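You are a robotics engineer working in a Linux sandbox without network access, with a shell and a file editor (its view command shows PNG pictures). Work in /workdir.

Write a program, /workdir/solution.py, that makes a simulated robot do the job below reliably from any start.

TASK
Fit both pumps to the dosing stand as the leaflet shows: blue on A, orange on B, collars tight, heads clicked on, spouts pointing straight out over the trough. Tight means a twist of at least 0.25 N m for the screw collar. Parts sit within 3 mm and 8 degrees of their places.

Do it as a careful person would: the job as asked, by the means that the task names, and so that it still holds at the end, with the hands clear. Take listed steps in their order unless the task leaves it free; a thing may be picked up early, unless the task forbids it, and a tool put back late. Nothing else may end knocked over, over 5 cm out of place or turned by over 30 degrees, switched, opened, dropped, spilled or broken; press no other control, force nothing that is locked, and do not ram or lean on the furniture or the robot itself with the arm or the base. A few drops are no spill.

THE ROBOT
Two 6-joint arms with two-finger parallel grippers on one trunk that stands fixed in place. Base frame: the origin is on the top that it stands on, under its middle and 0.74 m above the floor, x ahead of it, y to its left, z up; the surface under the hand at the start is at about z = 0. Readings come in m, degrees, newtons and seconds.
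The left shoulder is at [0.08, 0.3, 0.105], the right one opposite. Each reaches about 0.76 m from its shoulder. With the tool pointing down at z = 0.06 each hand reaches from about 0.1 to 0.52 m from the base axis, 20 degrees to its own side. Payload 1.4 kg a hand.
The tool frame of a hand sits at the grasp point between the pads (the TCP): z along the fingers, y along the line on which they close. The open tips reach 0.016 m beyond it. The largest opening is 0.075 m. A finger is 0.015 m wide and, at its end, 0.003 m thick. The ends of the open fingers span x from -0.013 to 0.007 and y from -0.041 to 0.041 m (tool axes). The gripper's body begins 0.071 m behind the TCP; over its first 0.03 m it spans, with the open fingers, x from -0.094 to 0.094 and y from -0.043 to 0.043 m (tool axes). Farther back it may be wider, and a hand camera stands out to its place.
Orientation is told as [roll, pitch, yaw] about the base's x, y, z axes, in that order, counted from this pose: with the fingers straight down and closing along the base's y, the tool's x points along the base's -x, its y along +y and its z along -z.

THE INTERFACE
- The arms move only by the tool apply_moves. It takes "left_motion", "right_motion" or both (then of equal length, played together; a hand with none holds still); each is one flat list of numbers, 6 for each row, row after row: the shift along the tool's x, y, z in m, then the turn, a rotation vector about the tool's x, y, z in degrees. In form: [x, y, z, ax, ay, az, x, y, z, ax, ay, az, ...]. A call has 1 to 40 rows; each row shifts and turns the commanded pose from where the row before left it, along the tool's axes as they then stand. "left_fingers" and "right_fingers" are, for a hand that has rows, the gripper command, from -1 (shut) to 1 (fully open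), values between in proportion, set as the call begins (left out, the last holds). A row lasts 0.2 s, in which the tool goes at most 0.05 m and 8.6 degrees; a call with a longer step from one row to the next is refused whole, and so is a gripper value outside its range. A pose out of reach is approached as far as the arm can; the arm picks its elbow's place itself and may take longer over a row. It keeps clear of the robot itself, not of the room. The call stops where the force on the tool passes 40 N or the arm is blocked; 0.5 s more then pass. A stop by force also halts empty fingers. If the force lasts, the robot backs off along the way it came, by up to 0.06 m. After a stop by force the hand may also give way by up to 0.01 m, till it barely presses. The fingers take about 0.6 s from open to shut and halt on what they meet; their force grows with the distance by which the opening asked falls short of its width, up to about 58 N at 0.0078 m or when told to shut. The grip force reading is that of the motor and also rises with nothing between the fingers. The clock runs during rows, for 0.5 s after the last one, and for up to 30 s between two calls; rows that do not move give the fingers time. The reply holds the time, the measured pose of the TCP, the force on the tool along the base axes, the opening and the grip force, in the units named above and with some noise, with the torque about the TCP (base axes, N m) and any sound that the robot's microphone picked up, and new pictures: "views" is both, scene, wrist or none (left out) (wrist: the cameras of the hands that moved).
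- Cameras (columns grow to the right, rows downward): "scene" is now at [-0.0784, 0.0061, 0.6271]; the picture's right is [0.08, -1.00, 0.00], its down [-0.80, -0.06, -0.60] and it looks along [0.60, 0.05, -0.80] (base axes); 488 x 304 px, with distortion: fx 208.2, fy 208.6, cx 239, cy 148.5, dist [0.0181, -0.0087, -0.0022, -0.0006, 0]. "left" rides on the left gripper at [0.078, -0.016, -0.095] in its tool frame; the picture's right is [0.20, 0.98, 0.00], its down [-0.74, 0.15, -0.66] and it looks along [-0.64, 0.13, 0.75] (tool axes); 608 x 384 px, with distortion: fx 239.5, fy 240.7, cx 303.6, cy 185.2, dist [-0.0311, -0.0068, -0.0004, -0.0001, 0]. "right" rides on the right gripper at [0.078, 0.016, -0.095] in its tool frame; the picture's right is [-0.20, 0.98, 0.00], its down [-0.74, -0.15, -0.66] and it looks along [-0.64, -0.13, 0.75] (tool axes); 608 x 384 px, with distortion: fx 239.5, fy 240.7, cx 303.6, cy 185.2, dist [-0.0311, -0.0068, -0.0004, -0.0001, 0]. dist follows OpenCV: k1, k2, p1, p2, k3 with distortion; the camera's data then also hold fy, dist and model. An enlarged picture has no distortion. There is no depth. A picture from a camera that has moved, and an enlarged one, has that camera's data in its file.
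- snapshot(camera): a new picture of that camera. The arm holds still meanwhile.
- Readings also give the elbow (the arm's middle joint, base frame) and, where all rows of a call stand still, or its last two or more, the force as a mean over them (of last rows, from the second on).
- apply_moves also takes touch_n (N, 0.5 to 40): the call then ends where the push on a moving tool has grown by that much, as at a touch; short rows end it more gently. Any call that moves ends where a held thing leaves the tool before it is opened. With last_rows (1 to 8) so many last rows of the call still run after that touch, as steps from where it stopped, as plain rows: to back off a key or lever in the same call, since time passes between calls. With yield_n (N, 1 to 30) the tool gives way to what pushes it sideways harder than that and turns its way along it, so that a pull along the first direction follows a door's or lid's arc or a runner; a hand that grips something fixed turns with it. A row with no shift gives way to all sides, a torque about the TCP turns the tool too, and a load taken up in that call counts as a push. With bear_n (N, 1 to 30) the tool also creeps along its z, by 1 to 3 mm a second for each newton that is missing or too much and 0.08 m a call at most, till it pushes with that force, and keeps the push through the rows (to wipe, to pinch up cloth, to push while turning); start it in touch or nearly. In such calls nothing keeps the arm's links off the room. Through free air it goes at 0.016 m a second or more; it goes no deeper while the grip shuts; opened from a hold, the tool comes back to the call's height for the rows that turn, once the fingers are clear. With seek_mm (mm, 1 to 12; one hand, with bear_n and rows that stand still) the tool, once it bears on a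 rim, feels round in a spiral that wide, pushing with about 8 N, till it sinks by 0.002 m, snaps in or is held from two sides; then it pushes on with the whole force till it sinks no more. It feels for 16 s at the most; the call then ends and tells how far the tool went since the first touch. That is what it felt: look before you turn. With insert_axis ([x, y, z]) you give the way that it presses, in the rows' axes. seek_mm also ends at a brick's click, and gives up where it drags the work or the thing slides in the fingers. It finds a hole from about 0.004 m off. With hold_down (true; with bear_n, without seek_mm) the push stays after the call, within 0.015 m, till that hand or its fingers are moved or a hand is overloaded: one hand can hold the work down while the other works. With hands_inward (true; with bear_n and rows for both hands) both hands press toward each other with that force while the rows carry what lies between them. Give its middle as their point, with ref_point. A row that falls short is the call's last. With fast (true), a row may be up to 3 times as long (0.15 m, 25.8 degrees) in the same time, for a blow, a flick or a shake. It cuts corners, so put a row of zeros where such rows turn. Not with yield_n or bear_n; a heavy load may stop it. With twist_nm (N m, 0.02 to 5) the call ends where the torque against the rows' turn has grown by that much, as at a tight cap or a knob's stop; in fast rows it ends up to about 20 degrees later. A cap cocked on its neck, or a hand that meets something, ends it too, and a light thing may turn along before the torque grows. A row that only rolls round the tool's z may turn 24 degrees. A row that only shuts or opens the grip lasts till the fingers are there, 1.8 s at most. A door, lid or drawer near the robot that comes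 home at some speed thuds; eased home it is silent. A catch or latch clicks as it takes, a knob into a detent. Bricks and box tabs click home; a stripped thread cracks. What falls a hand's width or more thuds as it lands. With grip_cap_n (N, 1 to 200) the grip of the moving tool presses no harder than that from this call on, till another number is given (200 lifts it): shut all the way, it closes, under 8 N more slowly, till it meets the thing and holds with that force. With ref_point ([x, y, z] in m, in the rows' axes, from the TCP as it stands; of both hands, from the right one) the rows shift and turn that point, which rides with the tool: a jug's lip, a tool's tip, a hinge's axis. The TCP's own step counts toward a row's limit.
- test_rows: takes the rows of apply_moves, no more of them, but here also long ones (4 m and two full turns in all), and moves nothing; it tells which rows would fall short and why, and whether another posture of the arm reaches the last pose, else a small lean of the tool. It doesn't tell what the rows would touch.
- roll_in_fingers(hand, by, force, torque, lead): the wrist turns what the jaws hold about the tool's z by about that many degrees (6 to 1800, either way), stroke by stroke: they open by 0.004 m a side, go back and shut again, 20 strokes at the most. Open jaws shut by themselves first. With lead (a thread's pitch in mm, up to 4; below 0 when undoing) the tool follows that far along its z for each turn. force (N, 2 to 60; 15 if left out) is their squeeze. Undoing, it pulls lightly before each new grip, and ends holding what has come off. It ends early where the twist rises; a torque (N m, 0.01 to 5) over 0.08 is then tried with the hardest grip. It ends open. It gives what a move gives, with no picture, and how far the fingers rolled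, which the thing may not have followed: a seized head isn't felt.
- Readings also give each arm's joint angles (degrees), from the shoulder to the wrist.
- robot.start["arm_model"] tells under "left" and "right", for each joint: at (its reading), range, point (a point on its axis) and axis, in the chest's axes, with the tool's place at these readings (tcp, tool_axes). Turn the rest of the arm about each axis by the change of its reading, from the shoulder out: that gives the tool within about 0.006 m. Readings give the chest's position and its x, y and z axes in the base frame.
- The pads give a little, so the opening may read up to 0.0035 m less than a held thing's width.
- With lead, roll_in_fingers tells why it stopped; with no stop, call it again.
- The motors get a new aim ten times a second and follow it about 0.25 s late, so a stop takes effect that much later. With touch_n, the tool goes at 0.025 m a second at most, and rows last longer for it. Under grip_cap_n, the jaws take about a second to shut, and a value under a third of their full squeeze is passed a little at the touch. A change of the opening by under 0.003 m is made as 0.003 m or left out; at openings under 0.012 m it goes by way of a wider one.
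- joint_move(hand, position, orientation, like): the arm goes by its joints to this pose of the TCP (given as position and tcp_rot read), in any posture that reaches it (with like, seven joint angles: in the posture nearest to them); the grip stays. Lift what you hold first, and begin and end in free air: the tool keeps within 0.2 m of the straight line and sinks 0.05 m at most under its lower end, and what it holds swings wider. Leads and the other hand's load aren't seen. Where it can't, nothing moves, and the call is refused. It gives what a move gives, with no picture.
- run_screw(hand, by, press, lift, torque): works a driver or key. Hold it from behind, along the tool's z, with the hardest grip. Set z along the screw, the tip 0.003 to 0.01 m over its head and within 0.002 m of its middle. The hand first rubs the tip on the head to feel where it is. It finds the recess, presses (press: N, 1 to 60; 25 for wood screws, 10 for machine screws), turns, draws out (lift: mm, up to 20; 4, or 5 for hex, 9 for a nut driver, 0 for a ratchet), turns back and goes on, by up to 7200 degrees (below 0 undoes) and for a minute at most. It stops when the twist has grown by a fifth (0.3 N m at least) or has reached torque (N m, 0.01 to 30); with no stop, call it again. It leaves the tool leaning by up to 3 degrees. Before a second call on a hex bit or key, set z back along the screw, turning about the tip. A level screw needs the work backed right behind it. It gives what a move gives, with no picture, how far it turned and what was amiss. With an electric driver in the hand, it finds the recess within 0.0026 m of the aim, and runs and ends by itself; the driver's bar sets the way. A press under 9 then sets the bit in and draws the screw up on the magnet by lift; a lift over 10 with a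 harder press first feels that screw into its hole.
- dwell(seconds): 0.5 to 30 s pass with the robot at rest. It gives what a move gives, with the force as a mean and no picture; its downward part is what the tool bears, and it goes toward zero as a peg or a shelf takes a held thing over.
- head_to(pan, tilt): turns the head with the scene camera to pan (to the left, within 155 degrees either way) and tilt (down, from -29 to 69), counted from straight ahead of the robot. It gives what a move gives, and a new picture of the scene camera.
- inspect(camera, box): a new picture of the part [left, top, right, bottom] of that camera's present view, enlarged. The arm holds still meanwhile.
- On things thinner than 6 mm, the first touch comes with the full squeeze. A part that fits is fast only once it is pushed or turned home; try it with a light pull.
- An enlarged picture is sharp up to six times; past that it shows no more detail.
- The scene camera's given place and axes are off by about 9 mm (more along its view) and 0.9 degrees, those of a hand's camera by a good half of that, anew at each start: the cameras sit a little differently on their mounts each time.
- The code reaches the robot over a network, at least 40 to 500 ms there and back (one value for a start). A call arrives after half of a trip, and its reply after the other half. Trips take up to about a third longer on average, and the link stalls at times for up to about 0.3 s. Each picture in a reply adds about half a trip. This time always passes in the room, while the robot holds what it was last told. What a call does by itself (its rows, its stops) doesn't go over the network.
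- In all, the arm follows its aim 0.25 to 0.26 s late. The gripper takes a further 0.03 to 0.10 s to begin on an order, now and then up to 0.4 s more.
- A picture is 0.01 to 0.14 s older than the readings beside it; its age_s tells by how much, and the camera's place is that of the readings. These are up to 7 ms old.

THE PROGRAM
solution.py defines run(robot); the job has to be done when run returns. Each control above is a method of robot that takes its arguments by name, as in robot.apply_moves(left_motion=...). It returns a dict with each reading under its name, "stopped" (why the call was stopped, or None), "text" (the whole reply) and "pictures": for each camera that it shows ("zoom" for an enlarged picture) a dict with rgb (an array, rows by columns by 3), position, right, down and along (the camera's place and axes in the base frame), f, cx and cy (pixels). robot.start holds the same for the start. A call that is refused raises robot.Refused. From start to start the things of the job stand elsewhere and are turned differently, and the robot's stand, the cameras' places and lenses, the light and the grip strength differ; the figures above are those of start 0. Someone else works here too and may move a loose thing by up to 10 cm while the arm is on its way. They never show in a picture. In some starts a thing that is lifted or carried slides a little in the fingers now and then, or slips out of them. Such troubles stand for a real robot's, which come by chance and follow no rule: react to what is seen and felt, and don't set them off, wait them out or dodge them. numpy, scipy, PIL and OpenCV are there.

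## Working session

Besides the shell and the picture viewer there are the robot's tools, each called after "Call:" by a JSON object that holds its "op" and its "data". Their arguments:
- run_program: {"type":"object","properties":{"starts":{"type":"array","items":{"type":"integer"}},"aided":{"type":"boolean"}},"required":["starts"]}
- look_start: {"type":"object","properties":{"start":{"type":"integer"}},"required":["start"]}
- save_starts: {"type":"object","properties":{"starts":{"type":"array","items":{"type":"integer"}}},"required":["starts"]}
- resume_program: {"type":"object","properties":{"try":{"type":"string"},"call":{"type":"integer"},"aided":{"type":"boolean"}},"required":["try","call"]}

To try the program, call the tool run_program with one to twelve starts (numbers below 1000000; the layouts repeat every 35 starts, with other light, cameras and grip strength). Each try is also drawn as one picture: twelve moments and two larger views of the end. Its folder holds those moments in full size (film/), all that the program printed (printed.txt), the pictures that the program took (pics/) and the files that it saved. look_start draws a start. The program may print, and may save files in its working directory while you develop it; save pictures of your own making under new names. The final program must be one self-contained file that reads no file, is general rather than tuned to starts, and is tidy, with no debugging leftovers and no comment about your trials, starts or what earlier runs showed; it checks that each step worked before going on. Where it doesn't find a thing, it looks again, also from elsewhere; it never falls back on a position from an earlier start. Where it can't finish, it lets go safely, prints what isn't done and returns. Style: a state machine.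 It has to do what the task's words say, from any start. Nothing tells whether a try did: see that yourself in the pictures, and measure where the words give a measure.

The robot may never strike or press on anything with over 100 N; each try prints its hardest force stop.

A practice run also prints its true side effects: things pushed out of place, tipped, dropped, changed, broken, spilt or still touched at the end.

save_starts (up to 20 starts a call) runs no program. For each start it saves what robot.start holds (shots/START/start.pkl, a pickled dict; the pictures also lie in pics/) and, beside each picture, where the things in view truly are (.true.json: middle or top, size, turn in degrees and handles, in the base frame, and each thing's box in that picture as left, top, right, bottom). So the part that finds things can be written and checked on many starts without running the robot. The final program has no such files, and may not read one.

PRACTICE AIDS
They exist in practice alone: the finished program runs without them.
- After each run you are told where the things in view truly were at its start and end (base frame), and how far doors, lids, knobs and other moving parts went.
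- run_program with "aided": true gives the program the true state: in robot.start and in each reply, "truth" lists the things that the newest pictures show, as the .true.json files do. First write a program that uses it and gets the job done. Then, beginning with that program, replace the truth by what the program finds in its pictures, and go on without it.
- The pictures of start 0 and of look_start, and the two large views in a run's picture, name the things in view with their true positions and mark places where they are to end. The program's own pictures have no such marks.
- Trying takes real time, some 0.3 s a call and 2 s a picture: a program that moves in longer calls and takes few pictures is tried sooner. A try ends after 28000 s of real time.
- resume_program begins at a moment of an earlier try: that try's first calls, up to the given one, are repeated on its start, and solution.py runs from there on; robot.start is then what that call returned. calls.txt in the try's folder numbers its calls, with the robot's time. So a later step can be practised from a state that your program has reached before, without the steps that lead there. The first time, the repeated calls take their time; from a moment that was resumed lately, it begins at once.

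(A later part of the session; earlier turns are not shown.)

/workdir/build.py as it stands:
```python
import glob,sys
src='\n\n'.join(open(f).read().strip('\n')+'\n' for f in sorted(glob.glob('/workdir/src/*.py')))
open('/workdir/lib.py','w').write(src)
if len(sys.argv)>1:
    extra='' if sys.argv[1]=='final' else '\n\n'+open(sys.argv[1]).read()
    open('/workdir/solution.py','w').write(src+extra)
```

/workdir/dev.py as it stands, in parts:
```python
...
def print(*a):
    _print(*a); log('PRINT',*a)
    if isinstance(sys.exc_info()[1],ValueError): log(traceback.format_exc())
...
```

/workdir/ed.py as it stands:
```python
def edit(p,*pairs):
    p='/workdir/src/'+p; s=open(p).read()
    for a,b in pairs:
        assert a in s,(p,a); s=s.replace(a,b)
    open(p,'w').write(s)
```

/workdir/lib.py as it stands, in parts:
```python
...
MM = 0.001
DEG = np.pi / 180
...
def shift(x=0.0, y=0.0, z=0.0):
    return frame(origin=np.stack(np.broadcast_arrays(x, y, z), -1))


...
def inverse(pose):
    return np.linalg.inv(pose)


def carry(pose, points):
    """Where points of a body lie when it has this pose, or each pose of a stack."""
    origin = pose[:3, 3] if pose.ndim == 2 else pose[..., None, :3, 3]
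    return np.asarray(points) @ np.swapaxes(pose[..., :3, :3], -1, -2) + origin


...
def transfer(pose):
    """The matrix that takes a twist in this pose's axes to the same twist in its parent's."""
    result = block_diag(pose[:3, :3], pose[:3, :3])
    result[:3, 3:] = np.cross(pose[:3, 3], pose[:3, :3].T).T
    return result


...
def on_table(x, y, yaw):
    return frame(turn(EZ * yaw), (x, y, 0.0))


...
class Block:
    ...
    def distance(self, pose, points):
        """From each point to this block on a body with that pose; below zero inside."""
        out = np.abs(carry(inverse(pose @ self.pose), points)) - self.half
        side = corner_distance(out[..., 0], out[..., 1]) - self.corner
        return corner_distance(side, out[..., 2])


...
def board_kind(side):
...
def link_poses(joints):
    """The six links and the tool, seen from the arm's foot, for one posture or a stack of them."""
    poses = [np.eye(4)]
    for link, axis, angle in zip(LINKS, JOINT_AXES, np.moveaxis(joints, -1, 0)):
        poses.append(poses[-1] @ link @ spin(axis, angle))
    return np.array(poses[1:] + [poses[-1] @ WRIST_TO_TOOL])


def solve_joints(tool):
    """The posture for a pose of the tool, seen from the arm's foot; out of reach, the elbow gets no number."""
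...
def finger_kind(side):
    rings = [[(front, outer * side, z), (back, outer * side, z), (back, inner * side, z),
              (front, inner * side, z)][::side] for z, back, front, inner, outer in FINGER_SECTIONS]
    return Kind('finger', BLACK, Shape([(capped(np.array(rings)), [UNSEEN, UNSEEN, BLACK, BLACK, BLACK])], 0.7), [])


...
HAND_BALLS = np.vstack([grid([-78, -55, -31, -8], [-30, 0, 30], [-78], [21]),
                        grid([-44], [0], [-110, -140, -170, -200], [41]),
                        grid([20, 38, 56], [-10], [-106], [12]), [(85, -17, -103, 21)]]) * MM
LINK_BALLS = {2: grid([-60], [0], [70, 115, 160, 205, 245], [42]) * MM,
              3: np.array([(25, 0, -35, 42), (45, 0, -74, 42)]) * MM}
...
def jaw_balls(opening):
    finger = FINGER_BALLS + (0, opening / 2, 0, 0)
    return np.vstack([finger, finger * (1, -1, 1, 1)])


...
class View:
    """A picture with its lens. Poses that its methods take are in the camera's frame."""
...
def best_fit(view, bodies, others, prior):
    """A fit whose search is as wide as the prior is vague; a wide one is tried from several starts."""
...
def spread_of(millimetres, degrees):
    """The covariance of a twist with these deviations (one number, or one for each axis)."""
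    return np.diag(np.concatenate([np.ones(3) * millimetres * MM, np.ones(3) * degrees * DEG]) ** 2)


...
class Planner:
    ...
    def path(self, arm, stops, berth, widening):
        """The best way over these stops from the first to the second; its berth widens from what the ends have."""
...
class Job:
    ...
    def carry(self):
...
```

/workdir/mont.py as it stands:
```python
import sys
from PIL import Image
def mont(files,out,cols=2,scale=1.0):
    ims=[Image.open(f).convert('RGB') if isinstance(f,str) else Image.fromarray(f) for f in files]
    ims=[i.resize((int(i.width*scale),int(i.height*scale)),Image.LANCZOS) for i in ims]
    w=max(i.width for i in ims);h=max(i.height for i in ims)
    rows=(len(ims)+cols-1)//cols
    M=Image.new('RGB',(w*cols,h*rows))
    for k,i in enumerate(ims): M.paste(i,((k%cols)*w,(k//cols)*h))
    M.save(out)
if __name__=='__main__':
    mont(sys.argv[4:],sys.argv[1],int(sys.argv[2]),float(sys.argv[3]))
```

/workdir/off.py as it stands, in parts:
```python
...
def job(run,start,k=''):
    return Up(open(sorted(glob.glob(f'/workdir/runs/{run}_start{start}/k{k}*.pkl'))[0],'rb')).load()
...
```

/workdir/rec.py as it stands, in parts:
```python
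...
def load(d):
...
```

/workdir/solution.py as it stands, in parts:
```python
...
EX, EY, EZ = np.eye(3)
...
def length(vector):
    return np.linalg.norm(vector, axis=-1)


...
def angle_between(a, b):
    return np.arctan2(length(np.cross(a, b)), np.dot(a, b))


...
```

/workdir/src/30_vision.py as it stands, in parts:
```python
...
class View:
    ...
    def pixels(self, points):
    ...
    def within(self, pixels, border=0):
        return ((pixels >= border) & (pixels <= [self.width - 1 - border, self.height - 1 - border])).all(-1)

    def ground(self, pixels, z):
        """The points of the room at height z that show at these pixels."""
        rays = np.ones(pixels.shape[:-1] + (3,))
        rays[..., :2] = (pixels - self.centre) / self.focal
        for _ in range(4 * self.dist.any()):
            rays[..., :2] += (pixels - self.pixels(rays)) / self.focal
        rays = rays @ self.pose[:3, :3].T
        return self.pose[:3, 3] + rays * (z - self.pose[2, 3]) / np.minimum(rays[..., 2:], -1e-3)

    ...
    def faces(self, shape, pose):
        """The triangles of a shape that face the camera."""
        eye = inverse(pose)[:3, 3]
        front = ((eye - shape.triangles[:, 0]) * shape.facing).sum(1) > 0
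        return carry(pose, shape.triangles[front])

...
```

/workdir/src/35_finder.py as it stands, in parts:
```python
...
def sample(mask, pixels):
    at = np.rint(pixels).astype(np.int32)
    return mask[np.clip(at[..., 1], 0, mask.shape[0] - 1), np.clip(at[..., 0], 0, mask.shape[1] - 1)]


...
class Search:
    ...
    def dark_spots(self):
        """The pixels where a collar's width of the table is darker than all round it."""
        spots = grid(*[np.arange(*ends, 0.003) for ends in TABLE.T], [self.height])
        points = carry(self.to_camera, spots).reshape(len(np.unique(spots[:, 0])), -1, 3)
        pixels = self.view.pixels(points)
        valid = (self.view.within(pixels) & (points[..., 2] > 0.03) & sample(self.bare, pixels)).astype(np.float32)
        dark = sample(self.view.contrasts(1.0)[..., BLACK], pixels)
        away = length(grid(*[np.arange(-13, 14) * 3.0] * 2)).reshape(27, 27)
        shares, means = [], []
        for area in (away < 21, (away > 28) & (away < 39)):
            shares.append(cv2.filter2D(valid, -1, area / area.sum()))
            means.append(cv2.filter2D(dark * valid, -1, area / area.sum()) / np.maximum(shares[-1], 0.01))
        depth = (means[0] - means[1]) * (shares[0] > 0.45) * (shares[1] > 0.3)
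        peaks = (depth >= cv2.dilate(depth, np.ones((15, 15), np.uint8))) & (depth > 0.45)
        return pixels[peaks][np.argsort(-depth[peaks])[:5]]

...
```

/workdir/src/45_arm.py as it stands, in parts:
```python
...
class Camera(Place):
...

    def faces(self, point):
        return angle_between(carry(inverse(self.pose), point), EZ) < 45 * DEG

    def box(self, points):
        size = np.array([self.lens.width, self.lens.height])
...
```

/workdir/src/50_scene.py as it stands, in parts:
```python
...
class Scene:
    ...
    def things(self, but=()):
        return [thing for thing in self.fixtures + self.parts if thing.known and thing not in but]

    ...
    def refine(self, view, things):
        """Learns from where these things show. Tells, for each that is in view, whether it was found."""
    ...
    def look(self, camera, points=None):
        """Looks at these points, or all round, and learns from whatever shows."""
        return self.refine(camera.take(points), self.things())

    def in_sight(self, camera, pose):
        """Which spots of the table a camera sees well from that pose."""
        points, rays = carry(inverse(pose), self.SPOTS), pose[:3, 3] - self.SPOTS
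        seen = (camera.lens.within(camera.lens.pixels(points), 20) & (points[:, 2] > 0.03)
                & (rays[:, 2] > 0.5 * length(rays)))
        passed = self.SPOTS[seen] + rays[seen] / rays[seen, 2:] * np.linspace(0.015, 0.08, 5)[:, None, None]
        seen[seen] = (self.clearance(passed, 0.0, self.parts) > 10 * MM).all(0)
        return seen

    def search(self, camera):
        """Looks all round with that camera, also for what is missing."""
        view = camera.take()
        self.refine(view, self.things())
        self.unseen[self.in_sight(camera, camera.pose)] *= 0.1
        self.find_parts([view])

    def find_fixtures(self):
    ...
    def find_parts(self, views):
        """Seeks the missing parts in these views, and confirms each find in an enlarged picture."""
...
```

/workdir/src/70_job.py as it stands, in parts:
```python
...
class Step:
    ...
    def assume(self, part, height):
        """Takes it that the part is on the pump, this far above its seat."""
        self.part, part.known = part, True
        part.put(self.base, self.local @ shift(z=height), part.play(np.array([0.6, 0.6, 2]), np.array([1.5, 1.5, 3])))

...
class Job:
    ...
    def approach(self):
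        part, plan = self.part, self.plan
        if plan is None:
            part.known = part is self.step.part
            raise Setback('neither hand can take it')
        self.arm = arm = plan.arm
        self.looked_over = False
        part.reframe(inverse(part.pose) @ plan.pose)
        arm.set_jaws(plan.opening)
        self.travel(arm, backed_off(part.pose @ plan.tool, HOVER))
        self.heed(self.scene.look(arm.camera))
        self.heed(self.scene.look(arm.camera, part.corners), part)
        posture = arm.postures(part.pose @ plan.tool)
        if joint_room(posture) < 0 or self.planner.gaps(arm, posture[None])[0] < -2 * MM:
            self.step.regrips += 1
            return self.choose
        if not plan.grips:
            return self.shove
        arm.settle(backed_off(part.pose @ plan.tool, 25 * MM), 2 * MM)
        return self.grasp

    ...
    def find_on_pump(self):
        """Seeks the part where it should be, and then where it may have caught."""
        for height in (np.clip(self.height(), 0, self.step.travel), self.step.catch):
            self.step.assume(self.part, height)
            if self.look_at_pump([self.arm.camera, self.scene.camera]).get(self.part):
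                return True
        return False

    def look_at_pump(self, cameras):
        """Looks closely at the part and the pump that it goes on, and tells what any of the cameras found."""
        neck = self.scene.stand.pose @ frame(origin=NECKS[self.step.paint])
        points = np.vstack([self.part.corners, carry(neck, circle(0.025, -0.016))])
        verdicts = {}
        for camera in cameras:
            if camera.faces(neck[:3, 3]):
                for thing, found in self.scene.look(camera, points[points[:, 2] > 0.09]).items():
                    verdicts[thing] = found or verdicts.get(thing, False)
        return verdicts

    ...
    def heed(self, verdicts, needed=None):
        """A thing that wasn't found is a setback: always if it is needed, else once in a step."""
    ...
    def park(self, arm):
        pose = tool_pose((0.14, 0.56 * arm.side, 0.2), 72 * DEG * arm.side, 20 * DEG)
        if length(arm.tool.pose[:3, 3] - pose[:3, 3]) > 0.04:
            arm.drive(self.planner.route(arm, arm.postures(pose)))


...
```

View /workdir/v/a.png

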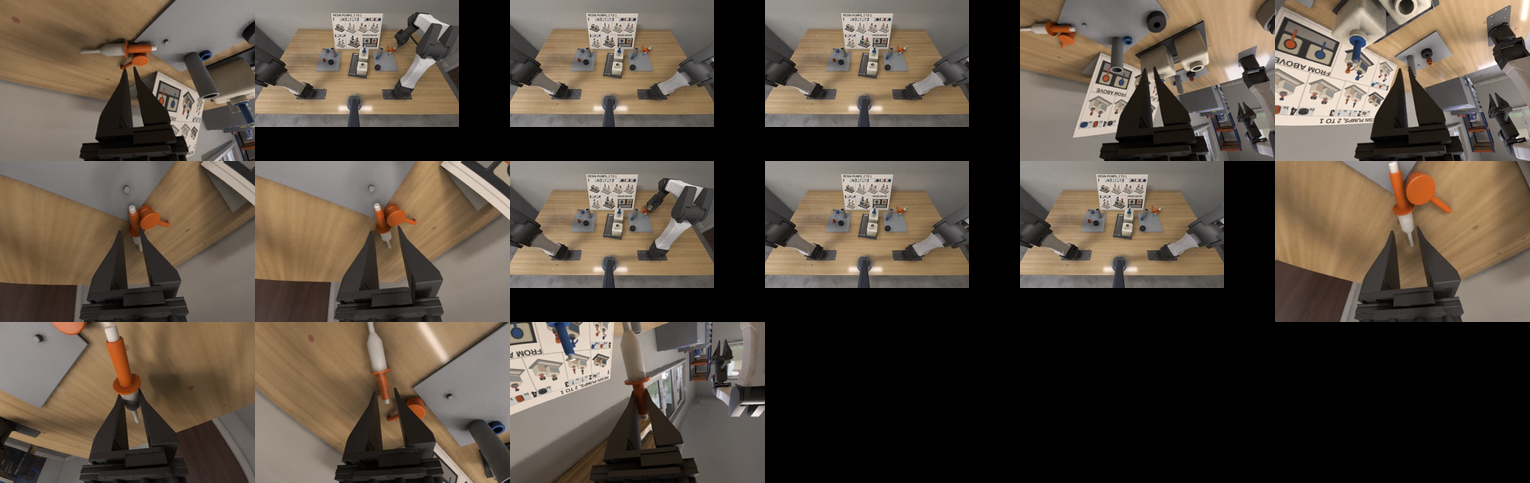

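```bash
cd /workdir; sed -n 98,116p runs/029_start22/calls.txt | awk '{printf "%s:%s:%s ", $1,$2, substr($4,1,4)}'; echo; cat > /tmp/t.py <<'E'
import sys; sys.path.insert(0,'/workdir')
from off import *
np.set_printoptions(precision=1,suppress=True)
d='runs/029_start22/pics/'
def P(n):
    p=json.load(open(d+n+'.json')); p['rgb']=np.array(Image.open(d+n+'.png').convert('RGB')); return p
j=job('028',77,'072'); arm=j.scene.arms[1]; mount=arm.camera.told_mount
class C: pass
v=View(P('132_right'),C()); v.camera.pose=v.told
k=board_kind(-1); B=on_table(0.34,-0.265,-90*DEG)
# fingers -> mount
fs=[(finger_kind(s).shape,inverse(mount)@shift(y=s*0.0165)) for s in (1,-1)]
G=np.vstack([-transfer(inverse(p)) for _,p in fs]); pr=G@spread_of(np.array([3,3,6]),0.45)@G.T+block_diag(*[spread_of(.3,.1)]*2)
f=best_fit(v,fs,[],pr); T=f.poses[0]@shift(y=-0.0165); print('fingers',f.support,(inverse(T)[:3,3]-mount[:3,3])*1000)
p0=inverse(v.told)@B; G=-transfer(inverse(p0)); pr=G@spread_of(12,3)@G.T
f=best_fit(v,[(k.shape,p0)],fs,pr); f=best_fit(v,[(k.shape,f.poses[0])],fs,pr/4); print(f.support)
Bt=inverse(T)@f.poses[0]
print('tube top in tool',carry(Bt,np.array([-45,50,110])*MM)*1000,'up',Bt[:3,2].round(2))
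balls=np.vstack([jaw_balls(0.033),HAND_BALLS*(1,-1,1,1)])
for h in (0,20,45):
    c=balls[:,:3]-Bt[:3,2]*h*MM; g=k.blocks[1].distance(Bt,c)-balls[:,3]; print(h,g.min()*1000,balls[g.argmin()]*1000)
print('read tool',(v.told@inverse(mount))[:3,3]*1000, solve_joints(inverse(arm.mounting)@v.told@inverse(mount))/DEG)
q=solve_joints(inverse(arm.mounting)@v.told@inverse(mount)); L=link_poses(q)
for kk,b in LINK_BALLS.items():
    c=carry(inverse(L[-1])@L[kk],b[:,:3])
    print(kk,[((k.blocks[1].distance(Bt,c-Bt[:3,2]*h*MM)-b[:,3]).min()*1000).round(1) for h in (0,20,45)])
E
python3 /tmp/t.py
```

```text
98:199.7:snap 99:200.7:insp 100:209.6:appl 101:217.8:appl 102:218.0:snap 103:219.5:insp 104:222.2:appl 105:230.5:appl 106:234.8:appl 107:234.9:snap 108:235.4:insp 109:236.6:appl 110:237.6:appl 111:238.7:appl 112:239.8:appl 113:241.1:appl 114:242.3:appl 115:244.2:appl 116:244.3:snap 
fingers [1.  0.9] [ 26.1   3.2 -24.6]
[0.9]
tube top in tool [116.8  82.4 -69.8] up [-0.2  0.2 -1. ]
0 43.55745185444948 [  85.   17. -103.   21.]
20 38.309080035860866 [  85.   17. -103.   21.]
45 37.978589030107976 [  85.   17. -103.   21.]
read tool [ 413.2 -343.5   67.8] [-11.3  15.  100.3  51.    1.6 -29.5]
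2 [np.float64(194.0), np.float64(179.2), np.float64(162.0)]
3 [np.float64(174.0), np.float64(163.8), np.float64(153.2)]
```

```bash
cd /workdir; sed -i 's/0\.0165/OP\/2/g; s/jaw_balls(0.033)/jaw_balls(OP)/; s/^d=/OP=float(sys.argv[1]); d=/' /tmp/t.py; python3 /tmp/t.py 0.025; rm -f v/a.png; d=runs/029_start22/pics; python3 mont.py v/a.png 3 0.8 $d/132_right.png $d/133_zoom.png $d/141_right.png
```

```text
fingers [0.9 0.9] [ 5.1 -2.8  0.9]
[0.9]
tube top in tool [ 96.9  76.9 -45.2] up [-0.2  0.2 -1. ]
0 50.165586893611874 [  85.   17. -103.   21.]
20 38.45070932303492 [  85.   17. -103.   21.]
45 31.408915657421307 [  85.   17. -103.   21.]
read tool [ 413.2 -343.5   67.8] [-11.3  15.  100.3  51.    1.6 -29.5]
2 [np.float64(200.0), np.float64(183.6), np.float64(163.8)]
3 [np.float64(169.2), np.float64(156.3), np.float64(142.0)]
```

View /workdir/v/a.png

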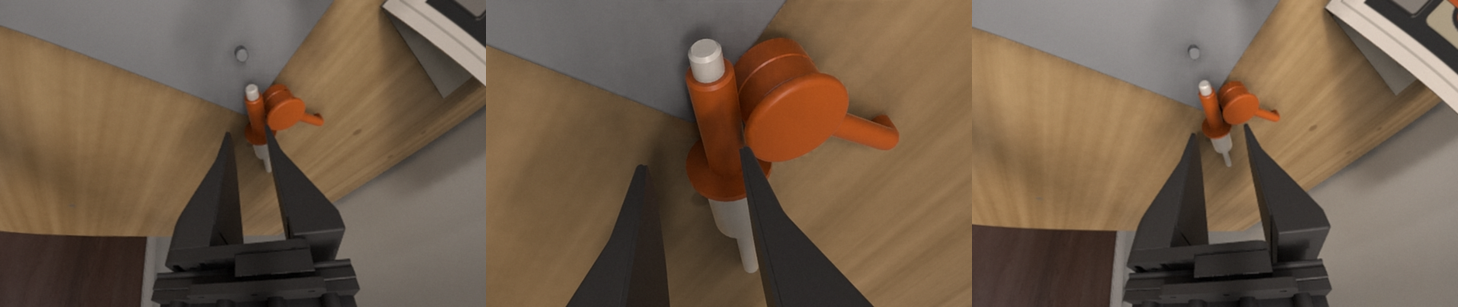

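```bash
cd /workdir; python3 - <<'E'
from ed import edit
edit('30_vision.py',("""    def ground(self, pixels, z):
""","""    def shows(self, points, border=0):
        return self.within(self.pixels(points), border) & (points[..., 2] > 0.03)

    def ground(self, pixels, z):
"""))
edit('35_finder.py',("(self.view.within(pixels) & (points[..., 2] > 0.03) & sample(self.bare, pixels))","(self.view.shows(points) & sample(self.bare, pixels))"))
edit('45_arm.py',("""    def faces(self, point):
        return angle_between(carry(inverse(self.pose), point), EZ) < 45 * DEG

""",""))
edit('50_scene.py',("""        seen = (camera.lens.within(camera.lens.pixels(points), 20) & (points[:, 2] > 0.03)
                & (rays[:, 2] > 0.5 * length(rays)))
""","""        seen = camera.lens.shows(points, 20) & (rays[:, 2] > 0.5 * length(rays))
"""),("""        self.refine(view, self.things())
        self.unseen[self.in_sight(camera, camera.pose)] *= 0.1
        self.find_parts([view])
""","""        verdicts = self.refine(view, self.things())
        self.unseen[self.in_sight(camera, camera.pose)] *= 0.1
        self.find_parts([view])
        return verdicts
"""))
edit('70_job.py',("""        self.heed(self.scene.look(arm.camera))
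        self.heed(self.scene.look(arm.camera, part.corners), part)
""","""        self.heed(self.scene.search(arm.camera))
        self.heed(self.scene.look(arm.camera, part.corners), part)
"""),("""        \"\"\"Seeks the part where it should be, and then where it may have caught.\"\"\"
        for height in (np.clip(self.height(), 0, self.step.travel), self.step.catch):
            self.step.assume(self.part, height)
""","""        \"\"\"Seeks the part where it should be and where it may have caught, then again with the arm out of the way.\"\"\"
        for attempt, height in enumerate([np.clip(self.height(), 0, self.step.travel), self.step.catch] * 2):
            self.step.assume(self.part, height)
            if attempt == 2:
                self.park(self.arm)
"""),("""        verdicts = {}
        for camera in cameras:
            if camera.faces(neck[:3, 3]):
                for thing, found in self.scene.look(camera, points[points[:, 2] > 0.09]).items():
""","""        points, verdicts = points[points[:, 2] > 0.09], {}
        for camera in cameras:
            if camera.lens.shows(carry(inverse(camera.pose), points), 20).any():
                for thing, found in self.scene.look(camera, points).items():
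"""))
E
awk 'length>120{print FILENAME": "FNR": "length}' src/*.py; python3 build.py final; python3 -c "import solution"; cp solution.py final_v2.py
```

```text
(no output)
```

Call:
{"op": "run_program", "data": {"starts": [27,28,29,30,31,32,33,34,127,131,140,141]}}

```text
start 27: the program ran to its end; ended at 1066 s after 582 calls; force stops 0; side effects: none; picture: runs/030_start27/film.png
truly, at the start (base frame, m): dosing stand middle [0.243, -0.057, 0.057], turned 2.0 degrees; blue pump barrel middle [0.283, 0.277, 0.02], turned -24.0 degrees; blue stroke ring middle [0.41, -0.251, 0.011], turned 103.0 degrees; orange pump barrel middle [0.356, -0.2, 0.02], turned 63.0 degrees; orange stroke ring middle [0.44, 0.214, 0.022], turned 22.0 degrees; screw collar middle [0.317, 0.083, 0.018], turned 34.0 degrees; blue pump head middle [0.382, 0.2, 0.022], turned 175.0 degrees; screw collar middle [0.422, -0.364, 0.018], turned -142.0 degrees; orange pump head middle [0.301, -0.374, 0.022], turned -89.0 degrees; second pump parts board middle [0.327, -0.326, 0.055], turned -65.0 degrees; first pump parts board middle [0.345, 0.171, 0.055], turned -93.0 degrees; pump leaflet middle [0.611, -0.132, 0.133], turned -96.0 degrees
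truly, at the end (base frame, m): dosing stand middle [0.243, -0.057, 0.057], turned 2.0 degrees; blue pump barrel middle [0.186, -0.029, 0.094], turned 38.0 degrees; blue stroke ring middle [0.186, -0.03, 0.127], turned -143.0 degrees; orange pump barrel middle [0.306, -0.025, 0.094], turned 78.0 degrees; orange stroke ring middle [0.306, -0.025, 0.134], turned -18.0 degrees; screw collar middle [0.186, -0.029, 0.111], turned -4.0 degrees; blue pump head middle [0.187, -0.056, 0.177], turned 2.0 degrees; screw collar middle [0.306, -0.025, 0.111], turned -99.0 degrees; orange pump head middle [0.307, -0.052, 0.177], turned 2.0 degrees; second pump parts board middle [0.327, -0.326, 0.055], turned -65.0 degrees
Setback with the ring of the blue pump: not found where expected: blue ring
Both pumps are fitted.

start 28: the program ran to its end; ended at 918 s after 493 calls; force stops 0; side effects: none; picture: runs/030_start28/film.png
truly, at the start (base frame, m): dosing stand middle [0.282, 0.028, 0.057], turned -99.0 degrees; blue pump barrel middle [0.42, 0.228, 0.022], turned -171.0 degrees; blue stroke ring middle [0.331, -0.201, 0.014], turned -38.0 degrees; orange pump barrel middle [0.402, -0.279, 0.022], turned -39.0 degrees; orange stroke ring middle [0.352, 0.397, 0.013], turned 0.0 degrees; screw collar middle [0.326, 0.238, 0.018], turned -111.0 degrees; blue pump head middle [0.428, 0.373, 0.022], turned 166.0 degrees; screw collar middle [0.237, -0.176, 0.018], turned 3.0 degrees; orange pump head middle [0.298, -0.274, 0.022], turned -127.0 degrees; first pump parts board middle [0.34, 0.275, 0.055], turned -90.0 degrees; second pump parts board middle [0.331, -0.214, 0.055], turned -89.0 degrees; pump leaflet middle [0.614, -0.039, 0.133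], turned -100.0 degrees
truly, at the end (base frame, m): dosing stand middle [0.281, 0.028, 0.057], turned -99.0 degrees; blue pump barrel middle [0.32, 0.078, 0.094], turned 43.0 degrees; blue stroke ring middle [0.32, 0.077, 0.127], turned -7.0 degrees; orange pump barrel middle [0.3, -0.04, 0.094], turned 139.0 degrees; orange stroke ring middle [0.299, -0.039, 0.134], turned -98.0 degrees; screw collar middle [0.32, 0.079, 0.111], turned -157.0 degrees; blue pump head middle [0.293, 0.082, 0.177], turned -99.0 degrees; screw collar middle [0.301, -0.04, 0.111], turned -35.0 degrees; orange pump head middle [0.273, -0.035, 0.177], turned -99.0 degrees; first pump parts board middle [0.34, 0.275, 0.055], turned -90.0 degrees; second pump parts board middle [0.331, -0.214, 0.055], turned -89.0 degrees
Both pumps are fitted.

start 29: the program ran to its end; ended at 1086 s after 535 calls; force stops 0; side effects: none; picture: runs/030_start29/film.png
truly, at the start (base frame, m): dosing stand middle [0.267, 0.073, 0.057], turned -94.0 degrees; blue pump barrel middle [0.382, 0.236, 0.021], turned 170.0 degrees; blue stroke ring middle [0.342, -0.265, 0.012], turned -166.0 degrees; orange pump barrel middle [0.326, -0.169, 0.022], turned 77.0 degrees; orange stroke ring middle [0.258, 0.404, 0.022], turned 49.0 degrees; screw collar middle [0.24, 0.28, 0.018], turned -90.0 degrees; blue pump head middle [0.326, 0.363, 0.022], turned 158.0 degrees; screw collar middle [0.264, -0.121, 0.018], turned -157.0 degrees; orange pump head middle [0.256, -0.249, 0.022], turned -2.0 degrees; first pump parts board middle [0.29, 0.325, 0.055], turned -90.0 degrees; second pump parts board middle [0.29, -0.165, 0.055], turned -90.0 degrees; pump leaflet middle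 [0.548, 0.147, 0.133], turned -91.0 degrees
truly, at the end (base frame, m): dosing stand middle [0.267, 0.073, 0.057], turned -94.0 degrees; blue pump barrel middle [0.301, 0.126, 0.094], turned 42.0 degrees; blue stroke ring middle [0.301, 0.126, 0.127], turned -48.0 degrees; orange pump barrel middle [0.293, 0.007, 0.094], turned 145.0 degrees; orange stroke ring middle [0.292, 0.007, 0.134], turned -40.0 degrees; screw collar middle [0.301, 0.126, 0.111], turned -170.0 degrees; blue pump head middle [0.274, 0.128, 0.177], turned -94.0 degrees; screw collar middle [0.292, 0.006, 0.111], turned -132.0 degrees; orange pump head middle [0.265, 0.009, 0.177], turned -94.0 degrees; first pump parts board middle [0.29, 0.325, 0.055], turned -90.0 degrees
Both pumps are fitted.

start 30: the program ran to its end; ended at 1286 s after 749 calls; force stops 0; side effects: none; picture: runs/030_start30/film.png
truly, at the start (base frame, m): dosing stand middle [0.277, 0.084, 0.057], turned 153.0 degrees; blue pump barrel middle [0.416, 0.267, 0.09], turned -160.0 degrees; blue stroke ring middle [0.279, -0.253, 0.014], turned -21.0 degrees; orange pump barrel middle [0.35, -0.162, 0.022], turned 91.0 degrees; orange stroke ring middle [0.346, 0.285, 0.022], turned -127.0 degrees; screw collar middle [0.29, 0.28, 0.018], turned -90.0 degrees; blue pump head middle [0.358, 0.439, 0.017], turned -144.0 degrees; screw collar middle [0.287, -0.095, 0.018], turned -168.0 degrees; orange pump head middle [0.423, -0.256, 0.014], turned 139.0 degrees; first pump parts board middle [0.34, 0.325, 0.055], turned -90.0 degrees; second pump parts board middle [0.34, -0.165, 0.055], turned -90.0 degrees; pump leaflet middle [0.606, 0.063, 0.133], turned -83.0 degrees
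truly, at the end (base frame, m): dosing stand middle [0.278, 0.084, 0.057], turned 153.0 degrees; blue pump barrel middle [0.314, 0.031, 0.094], turned 150.0 degrees; blue stroke ring middle [0.314, 0.031, 0.127], turned -82.0 degrees; orange pump barrel middle [0.208, 0.087, 0.094], turned 145.0 degrees; orange stroke ring middle [0.208, 0.086, 0.134], turned 139.0 degrees; screw collar middle [0.314, 0.031, 0.111], turned -154.0 degrees; blue pump head middle [0.327, 0.055, 0.178], turned 153.0 degrees; screw collar middle [0.207, 0.086, 0.111], turned -152.0 degrees; orange pump head middle [0.22, 0.111, 0.177], turned 153.0 degrees; first pump parts board middle [0.34, 0.325, 0.055], turned -90.0 degrees
Setback with the barrel of the blue pump: it is not to be seen
Setback with the barrel of the blue pump: it is not to be seen
Setback with the barrel of the blue pump: it is not to be seen
Setback with the ring of the orange pump: it catches on its way down
Both pumps are fitted.

start 31: the program ran to its end; ended at 1082 s after 593 calls; force stops 0; side effects: none; picture: runs/030_start31/film.png
truly, at the start (base frame, m): dosing stand middle [0.33, 0.08, 0.057], turned -90.0 degrees; blue pump barrel middle [0.427, 0.245, 0.022], turned 165.0 degrees; blue stroke ring middle [0.373, -0.248, 0.014], turned 35.0 degrees; orange pump barrel middle [0.35, -0.149, 0.022], turned -151.0 degrees; orange stroke ring middle [0.281, 0.433, 0.017], turned -81.0 degrees; screw collar middle [0.35, 0.243, 0.018], turned -79.0 degrees; blue pump head middle [0.386, 0.386, 0.022], turned 22.0 degrees; screw collar middle [0.231, -0.149, 0.016], turned 155.0 degrees; orange pump head middle [0.425, -0.235, 0.022], turned -3.0 degrees; first pump parts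 board middle [0.34, 0.325, 0.055], turned -90.0 degrees; second pump parts board middle [0.34, -0.165, 0.055], turned -90.0 degrees; pump leaflet middle [0.611, 0.023, 0.133], turned -85.0 degrees
truly, at the end (base frame, m): dosing stand middle [0.33, 0.08, 0.057], turned -90.0 degrees; blue pump barrel middle [0.36, 0.136, 0.094], turned 82.0 degrees; blue stroke ring middle [0.36, 0.135, 0.127], turned 117.0 degrees; orange pump barrel middle [0.361, 0.015, 0.094], turned 155.0 degrees; orange stroke ring middle [0.36, 0.015, 0.134], turned 155.0 degrees; screw collar middle [0.36, 0.016, 0.111], turned -126.0 degrees; blue pump head middle [0.333, 0.135, 0.177], turned -89.0 degrees; screw collar middle [0.36, 0.136, 0.111], turned 161.0 degrees; orange pump head middle [0.333, 0.015, 0.177], turned -89.0 degrees; first pump parts board middle [0.34, 0.325, 0.055], turned -90.0 degrees
Both pumps are fitted.

start 32: the program ran to its end; ended at 960 s after 525 calls; force stops 0; side effects: none; picture: runs/030_start32/film.png
truly, at the start (base frame, m): dosing stand middle [0.33, 0.08, 0.057], turned -90.0 degrees; blue pump barrel middle [0.357, 0.269, 0.022], turned -163.0 degrees; blue stroke ring middle [0.294, -0.255, 0.014], turned 49.0 degrees; orange pump barrel middle [0.483, -0.097, 0.014], turned -166.0 degrees; orange stroke ring middle [0.469, 0.242, 0.013], turned 91.0 degrees; screw collar middle [0.287, 0.3, 0.018], turned 52.0 degrees; blue pump head middle [0.384, 0.391, 0.022], turned 28.0 degrees; screw collar middle [0.29, -0.088, 0.018], turned -118.0 degrees; orange pump head middle [0.367, -0.178, 0.022], turned -91.0 degrees; first pump parts board middle [0.34, 0.325, 0.055], turned -90.0 degrees; second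 pump parts board middle [0.34, -0.165, 0.055], turned -90.0 degrees; pump leaflet middle [0.593, 0.032, 0.133], turned -88.0 degrees
truly, at the end (base frame, m): dosing stand middle [0.33, 0.08, 0.057], turned -90.0 degrees; blue pump barrel middle [0.359, 0.136, 0.094], turned 63.0 degrees; blue stroke ring middle [0.359, 0.135, 0.127], turned 120.0 degrees; orange pump barrel middle [0.359, 0.015, 0.094], turned -72.0 degrees; orange stroke ring middle [0.359, 0.016, 0.134], turned 11.0 degrees; screw collar middle [0.36, 0.136, 0.111], turned -7.0 degrees; blue pump head middle [0.332, 0.136, 0.177], turned -90.0 degrees; screw collar middle [0.36, 0.016, 0.111], turned -133.0 degrees; orange pump head middle [0.331, 0.016, 0.177], turned -90.0 degrees; first pump parts board middle [0.34, 0.325, 0.055], turned -90.0 degrees
Both pumps are fitted.

start 33: the program ran to its end; ended at 898 s after 530 calls; force stops 0; side effects: none; picture: runs/030_start33/film.png
truly, at the start (base frame, m): dosing stand middle [0.301, -0.021, 0.057], turned -25.0 degrees; blue pump barrel middle [0.446, 0.237, 0.02], turned 93.0 degrees; blue stroke ring middle [0.304, -0.24, 0.014], turned 58.0 degrees; orange pump barrel middle [0.487, -0.26, 0.014], turned -155.0 degrees; orange stroke ring middle [0.432, 0.163, 0.022], turned 137.0 degrees; screw collar middle [0.276, 0.193, 0.018], turned 95.0 degrees; blue pump head middle [0.412, 0.32, 0.022], turned -69.0 degrees; screw collar middle [0.228, -0.226, 0.016], turned 49.0 degrees; orange pump head middle [0.346, -0.343, 0.022], turned -152.0 degrees; second pump parts board middle [0.338, -0.292, 0.055], turned -89.0 degrees; first pump parts board middle [0.346, 0.244, 0.055], turned -89.0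 degrees; pump leaflet middle [0.616, -0.066, 0.133], turned -96.0 degrees
truly, at the end (base frame, m): dosing stand middle [0.302, -0.021, 0.057], turned -25.0 degrees; blue pump barrel middle [0.263, 0.03, 0.094], turned 52.0 degrees; blue stroke ring middle [0.263, 0.03, 0.127], turned 14.0 degrees; orange pump barrel middle [0.373, -0.02, 0.094], turned -119.0 degrees; orange stroke ring middle [0.373, -0.021, 0.134], turned 83.0 degrees; screw collar middle [0.263, 0.03, 0.111], turned 60.0 degrees; blue pump head middle [0.252, 0.006, 0.177], turned -25.0 degrees; screw collar middle [0.372, -0.02, 0.111], turned 107.0 degrees; orange pump head middle [0.361, -0.045, 0.177], turned -24.0 degrees; second pump parts board middle [0.338, -0.292, 0.055], turned -89.0 degrees; first pump parts board middle [0.346, 0.244, 0.055], turned -89.0 degrees
Both pumps are fitted.

start 34: the program ran to its end; ended at 962 s after 575 calls; force stops 0; side effects: none; picture: runs/030_start34/film.png
truly, at the start (base frame, m): dosing stand middle [0.22, -0.07, 0.057], turned 42.0 degrees; blue pump barrel middle [0.214, 0.279, 0.02], turned -165.0 degrees; blue stroke ring middle [0.321, -0.256, 0.014], turned 173.0 degrees; orange pump barrel middle [0.286, -0.373, 0.022], turned 175.0 degrees; orange stroke ring middle [0.406, 0.248, 0.013], turned -87.0 degrees; screw collar middle [0.203, 0.126, 0.018], turned 161.0 degrees; blue pump head middle [0.312, 0.254, 0.022], turned -36.0 degrees; screw collar middle [0.215, -0.367, 0.018], turned 34.0 degrees; orange pump head middle [0.384, -0.423, 0.022], turned 25.0 degrees; second pump parts board middle [0.282, -0.338, 0.055], turned -83.0 degrees; first pump parts board middle [0.284, 0.189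, 0.055], turned -88.0 degrees; pump leaflet middle [0.572, -0.1, 0.133], turned -98.0 degrees
truly, at the end (base frame, m): dosing stand middle [0.22, -0.07, 0.057], turned 42.0 degrees; blue pump barrel middle [0.159, -0.085, 0.094], turned 57.0 degrees; blue stroke ring middle [0.159, -0.085, 0.127], turned -98.0 degrees; orange pump barrel middle [0.248, -0.005, 0.094], turned -158.0 degrees; orange stroke ring middle [0.248, -0.005, 0.134], turned -130.0 degrees; screw collar middle [0.159, -0.085, 0.111], turned 97.0 degrees; blue pump head middle [0.177, -0.105, 0.178], turned 42.0 degrees; screw collar middle [0.248, -0.005, 0.111], turned 152.0 degrees; orange pump head middle [0.266, -0.025, 0.178], turned 42.0 degrees; second pump parts board middle [0.282, -0.338, 0.055], turned -83.0 degrees; first pump parts board middle [0.284, 0.189, 0.055], turned -88.0 degrees
Setback with the ring of the blue pump: not found where expected: blue ring
Both pumps are fitted.

start 127: the program ran to its end; ended at 913 s after 620 calls; force stops 0; side effects: none; picture: runs/030_start127/film.png
truly, at the start (base frame, m): dosing stand middle [0.305, -0.038, 0.057], turned 172.0 degrees; blue pump barrel middle [0.267, 0.319, 0.02], turned -29.0 degrees; blue stroke ring middle [0.365, -0.202, 0.014], turned 31.0 degrees; orange pump barrel middle [0.472, -0.254, 0.014], turned -170.0 degrees; orange stroke ring middle [0.337, 0.264, 0.022], turned -134.0 degrees; screw collar middle [0.319, 0.203, 0.018], turned -171.0 degrees; blue pump head middle [0.456, 0.275, 0.017], turned 140.0 degrees; screw collar middle [0.268, -0.192, 0.018], turned -18.0 degrees; orange pump head middle [0.46, -0.334, 0.017], turned 105.0 degrees; second pump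 parts board middle [0.34, -0.265, 0.055], turned -90.0 degrees; first pump parts board middle [0.34, 0.225, 0.055], turned -90.0 degrees; pump leaflet middle [0.575, -0.02, 0.133], turned -90.0 degrees
truly, at the end (base frame, m): dosing stand middle [0.305, -0.038, 0.057], turned 172.0 degrees; blue pump barrel middle [0.355, -0.076, 0.094], turned 29.0 degrees; blue stroke ring middle [0.356, -0.076, 0.127], turned 85.0 degrees; orange pump barrel middle [0.237, -0.058, 0.094], turned -156.0 degrees; orange stroke ring middle [0.237, -0.058, 0.134], turned 170.0 degrees; screw collar middle [0.237, -0.058, 0.111], turned 130.0 degrees; blue pump head middle [0.36, -0.049, 0.177], turned 171.0 degrees; screw collar middle [0.356, -0.076, 0.111], turned -13.0 degrees; orange pump head middle [0.242, -0.031, 0.177], turned 170.0 degrees; second pump parts board middle [0.34, -0.265, 0.055], turned -90.0 degrees; first pump parts board middle [0.34, 0.225, 0.055], turned -90.0 degrees
Both pumps are fitted.

start 131: the program ran to its end; ended at 1000 s after 644 calls; force stops 0; side effects: none; picture: runs/030_start131/film.png
truly, at the start (base frame, m): dosing stand middle [0.33, 0.08, 0.057], turned -90.0 degrees; blue pump barrel middle [0.401, 0.263, 0.022], turned 139.0 degrees; blue stroke ring middle [0.351, -0.127, 0.014], turned -171.0 degrees; orange pump barrel middle [0.498, -0.127, 0.014], turned -11.0 degrees; orange stroke ring middle [0.416, 0.321, 0.022], turned 46.0 degrees; screw collar middle [0.293, 0.256, 0.018], turned 125.0 degrees; blue pump head middle [0.358, 0.446, 0.017], turned 171.0 degrees; screw collar middle [0.273, -0.101, 0.018], turned 103.0 degrees; orange pump head middle [0.387, -0.2, 0.022], turned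 111.0 degrees; first pump parts board middle [0.332, 0.329, 0.055], turned -92.0 degrees; second pump parts board middle [0.34, -0.165, 0.055], turned -90.0 degrees; pump leaflet middle [0.598, 0.131, 0.133], turned -87.0 degrees
truly, at the end (base frame, m): dosing stand middle [0.33, 0.08, 0.057], turned -90.0 degrees; blue pump barrel middle [0.361, 0.136, 0.094], turned 74.0 degrees; blue stroke ring middle [0.361, 0.136, 0.127], turned 174.0 degrees; orange pump barrel middle [0.361, 0.016, 0.094], turned -22.0 degrees; orange stroke ring middle [0.361, 0.016, 0.134], turned 96.0 degrees; screw collar middle [0.36, 0.136, 0.111], turned 95.0 degrees; blue pump head middle [0.334, 0.135, 0.177], turned -89.0 degrees; screw collar middle [0.36, 0.016, 0.111], turned 86.0 degrees; orange pump head middle [0.334, 0.016, 0.177], turned -90.0 degrees; first pump parts board middle [0.332, 0.329, 0.055], turned -92.0 degrees
Setback with the barrel of the blue pump: not found where expected: orange barrel
Setback with the barrel of the blue pump: neither hand can take it
Setback with the barrel of the blue pump: neither hand can take it
Both pumps are fitted.

start 140: the program ran to its end; ended at 942 s after 594 calls; force stops 0; side effects: none; picture: runs/030_start140/film.png
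truly, at the start (base frame, m): dosing stand middle [0.237, -0.02, 0.057], turned 2.0 degrees; blue pump barrel middle [0.485, 0.128, 0.014], turned -41.0 degrees; blue stroke ring middle [0.278, -0.339, 0.014], turned 139.0 degrees; orange pump barrel middle [0.409, -0.241, 0.022], turned 143.0 degrees; orange stroke ring middle [0.355, 0.351, 0.013], turned 5.0 degrees; screw collar middle [0.336, 0.135, 0.018], turned -13.0 degrees; blue pump head middle [0.223, 0.206, 0.017], turned -137.0 degrees; screw collar middle [0.26, -0.163, 0.016], turned 165.0 degrees; orange pump head middle [0.373, -0.311, 0.022], turned -89.0 degrees; second pump parts board middle [0.34, -0.265, 0.055], turned -90.0 degrees; first pump parts board middle [0.34, 0.225, 0.055], turned -90.0 degrees; pump leaflet middle [0.6, -0.085, 0.133], turned -86.0 degrees
truly, at the end (base frame, m): dosing stand middle [0.237, -0.02, 0.057], turned 2.0 degrees; blue pump barrel middle [0.18, 0.008, 0.094], turned -124.0 degrees; blue stroke ring middle [0.179, 0.007, 0.127], turned -115.0 degrees; orange pump barrel middle [0.301, 0.012, 0.094], turned 139.0 degrees; orange stroke ring middle [0.3, 0.012, 0.134], turned -80.0 degrees; screw collar middle [0.3, 0.012, 0.111], turned -84.0 degrees; blue pump head middle [0.181, -0.02, 0.177], turned 2.0 degrees; screw collar middle [0.18, 0.008, 0.111], turned 139.0 degrees; orange pump head middle [0.302, -0.016, 0.177], turned 3.0 degrees; second pump parts board middle [0.34, -0.265, 0.055], turned -90.0 degrees; first pump parts board middle [0.34, 0.225, 0.055], turned -90.0 degrees
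Both pumps are fitted.

start 141: the program ran to its end; ended at 930 s after 559 calls; force stops 0; side effects: none; picture: runs/030_start141/film.png
truly, at the start (base frame, m): dosing stand middle [0.233, 0.037, 0.057], turned 0.0 degrees; blue pump barrel middle [0.288, 0.245, 0.022], turned 100.0 degrees; blue stroke ring middle [0.271, -0.185, 0.014], turned 48.0 degrees; orange pump barrel middle [0.339, -0.217, 0.022], turned -130.0 degrees; orange stroke ring middle [0.276, 0.327, 0.022], turned -133.0 degrees; screw collar middle [0.207, 0.198, 0.018], turned -47.0 degrees; blue pump head middle [0.386, 0.321, 0.022], turned 175.0 degrees; screw collar middle [0.217, -0.149, 0.018], turned 88.0 degrees; orange pump head middle [0.247, -0.338, 0.017], turned -10.0 degrees; first pump parts board middle [0.29, 0.275, 0.055], turned -90.0 degrees; second pump parts board middle [0.29, -0.216, 0.055], turned -91.0 degrees; pump leaflet middle [0.574, 0.032, 0.133], turned -76.0 degrees
truly, at the end (base frame, m): dosing stand middle [0.233, 0.037, 0.057], turned 0.0 degrees; blue pump barrel middle [0.177, 0.067, 0.094], turned 59.0 degrees; blue stroke ring middle [0.176, 0.067, 0.127], turned -176.0 degrees; orange pump barrel middle [0.298, 0.067, 0.094], turned 170.0 degrees; orange stroke ring middle [0.297, 0.068, 0.134], turned 165.0 degrees; screw collar middle [0.177, 0.067, 0.111], turned -41.0 degrees; blue pump head middle [0.177, 0.04, 0.177], turned 1.0 degrees; screw collar middle [0.297, 0.067, 0.111], turned 131.0 degrees; orange pump head middle [0.298, 0.04, 0.177], turned 1.0 degrees; first pump parts board middle [0.29, 0.275, 0.055], turned -90.0 degrees; second pump parts board middle [0.29, -0.216, 0.055], turned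 -91.0 degrees
Setback with the collar of the blue pump: not found where expected: collar
Both pumps are fitted.
```

```bash
cd /workdir
d=runs/030_start30/pics; rm -f v/a.png; ls $d/*.png | sed -n 4,110p | xargs -n1 basename | sed 's/.png//' | tr '\n' ' '; python3 mont.py v/a.png 6 0.42 $(ls $d/*.png | sed -n 5,28p)
```

```text
001_scene 008_scene 009_zoom 011_zoom 012_zoom 013_zoom 014_zoom 016_zoom 017_zoom 019_zoom 020_zoom 021_zoom 023_zoom 024_scene 025_zoom 028_left 029_zoom 032_left 037_right 040_right 041_zoom 046_left 049_left 050_zoom 054_right 057_right 058_zoom 059_zoom 060_zoom 061_zoom 064_zoom 065_zoom 068_right 069_scene 070_scene 071_zoom 072_zoom 073_zoom 074_zoom 075_scene 076_zoom 077_zoom 080_left 081_zoom 082_zoom 086_right 087_zoom 090_right 091_zoom 095_left 096_zoom 097_zoom 099_zoom 100_zoom 102_zoom 104_zoom 107_left 108_scene 109_scene 110_zoom 111_zoom 112_zoom 113_zoom 114_scene 115_zoom 117_left 118_zoom 122_right 123_zoom 126_right 127_zoom 128_zoom 132_left 133_zoom 134_zoom 135_zoom 136_zoom 138_zoom 139_zoom 143_left 144_scene 145_scene 146_zoom 147_zoom 148_zoom 149_zoom 150_scene 153_left 155_left 156_zoom 159_zoom 167_zoom 169_zoom 170_left 172_zoom 173_zoom 177_zoom 178_zoom 190_zoom 191_zoom 196_right 197_zoom 201_zoom 205_zoom 207_zoom 208_right 210_zoom 
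```

View /workdir/v/a.png

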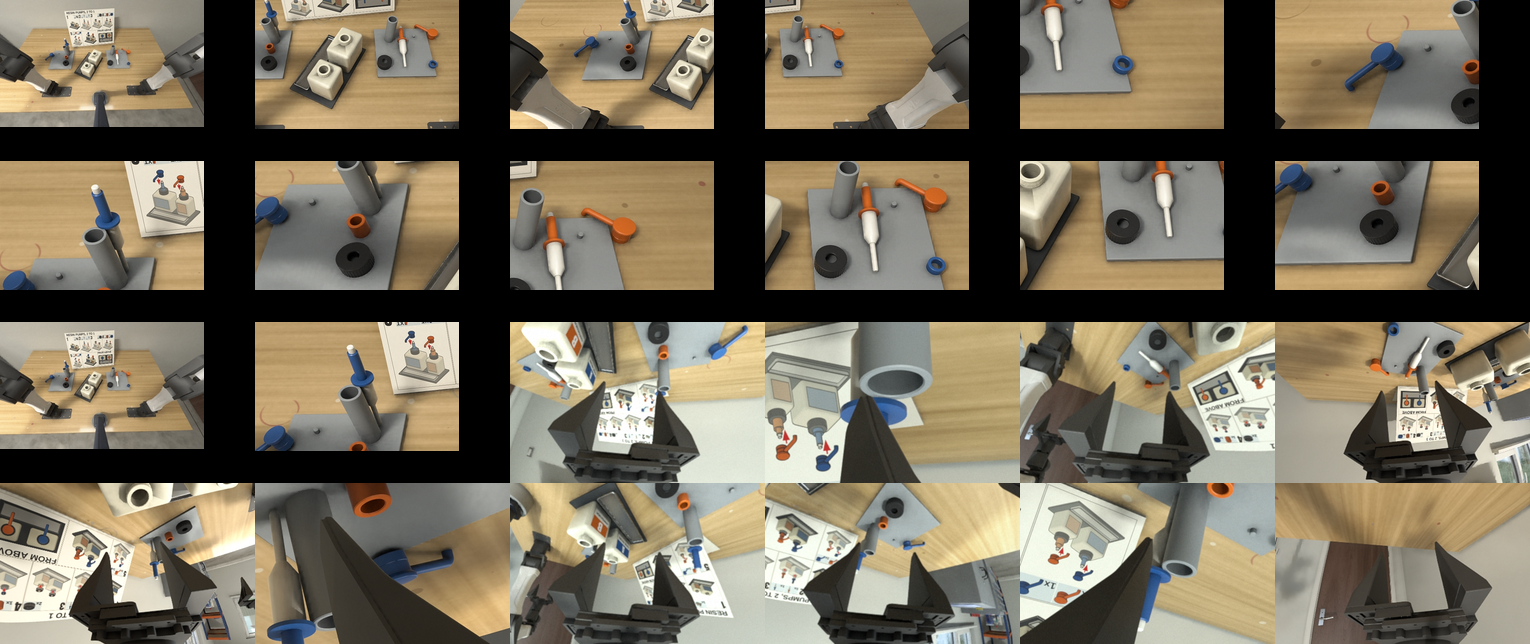

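```bash
cd /workdir; echo '{"keep":["choose","press","recover"],"stop":"choose"}' > cfg.json; python3 build.py dev.py
```

```text
(no output)
```

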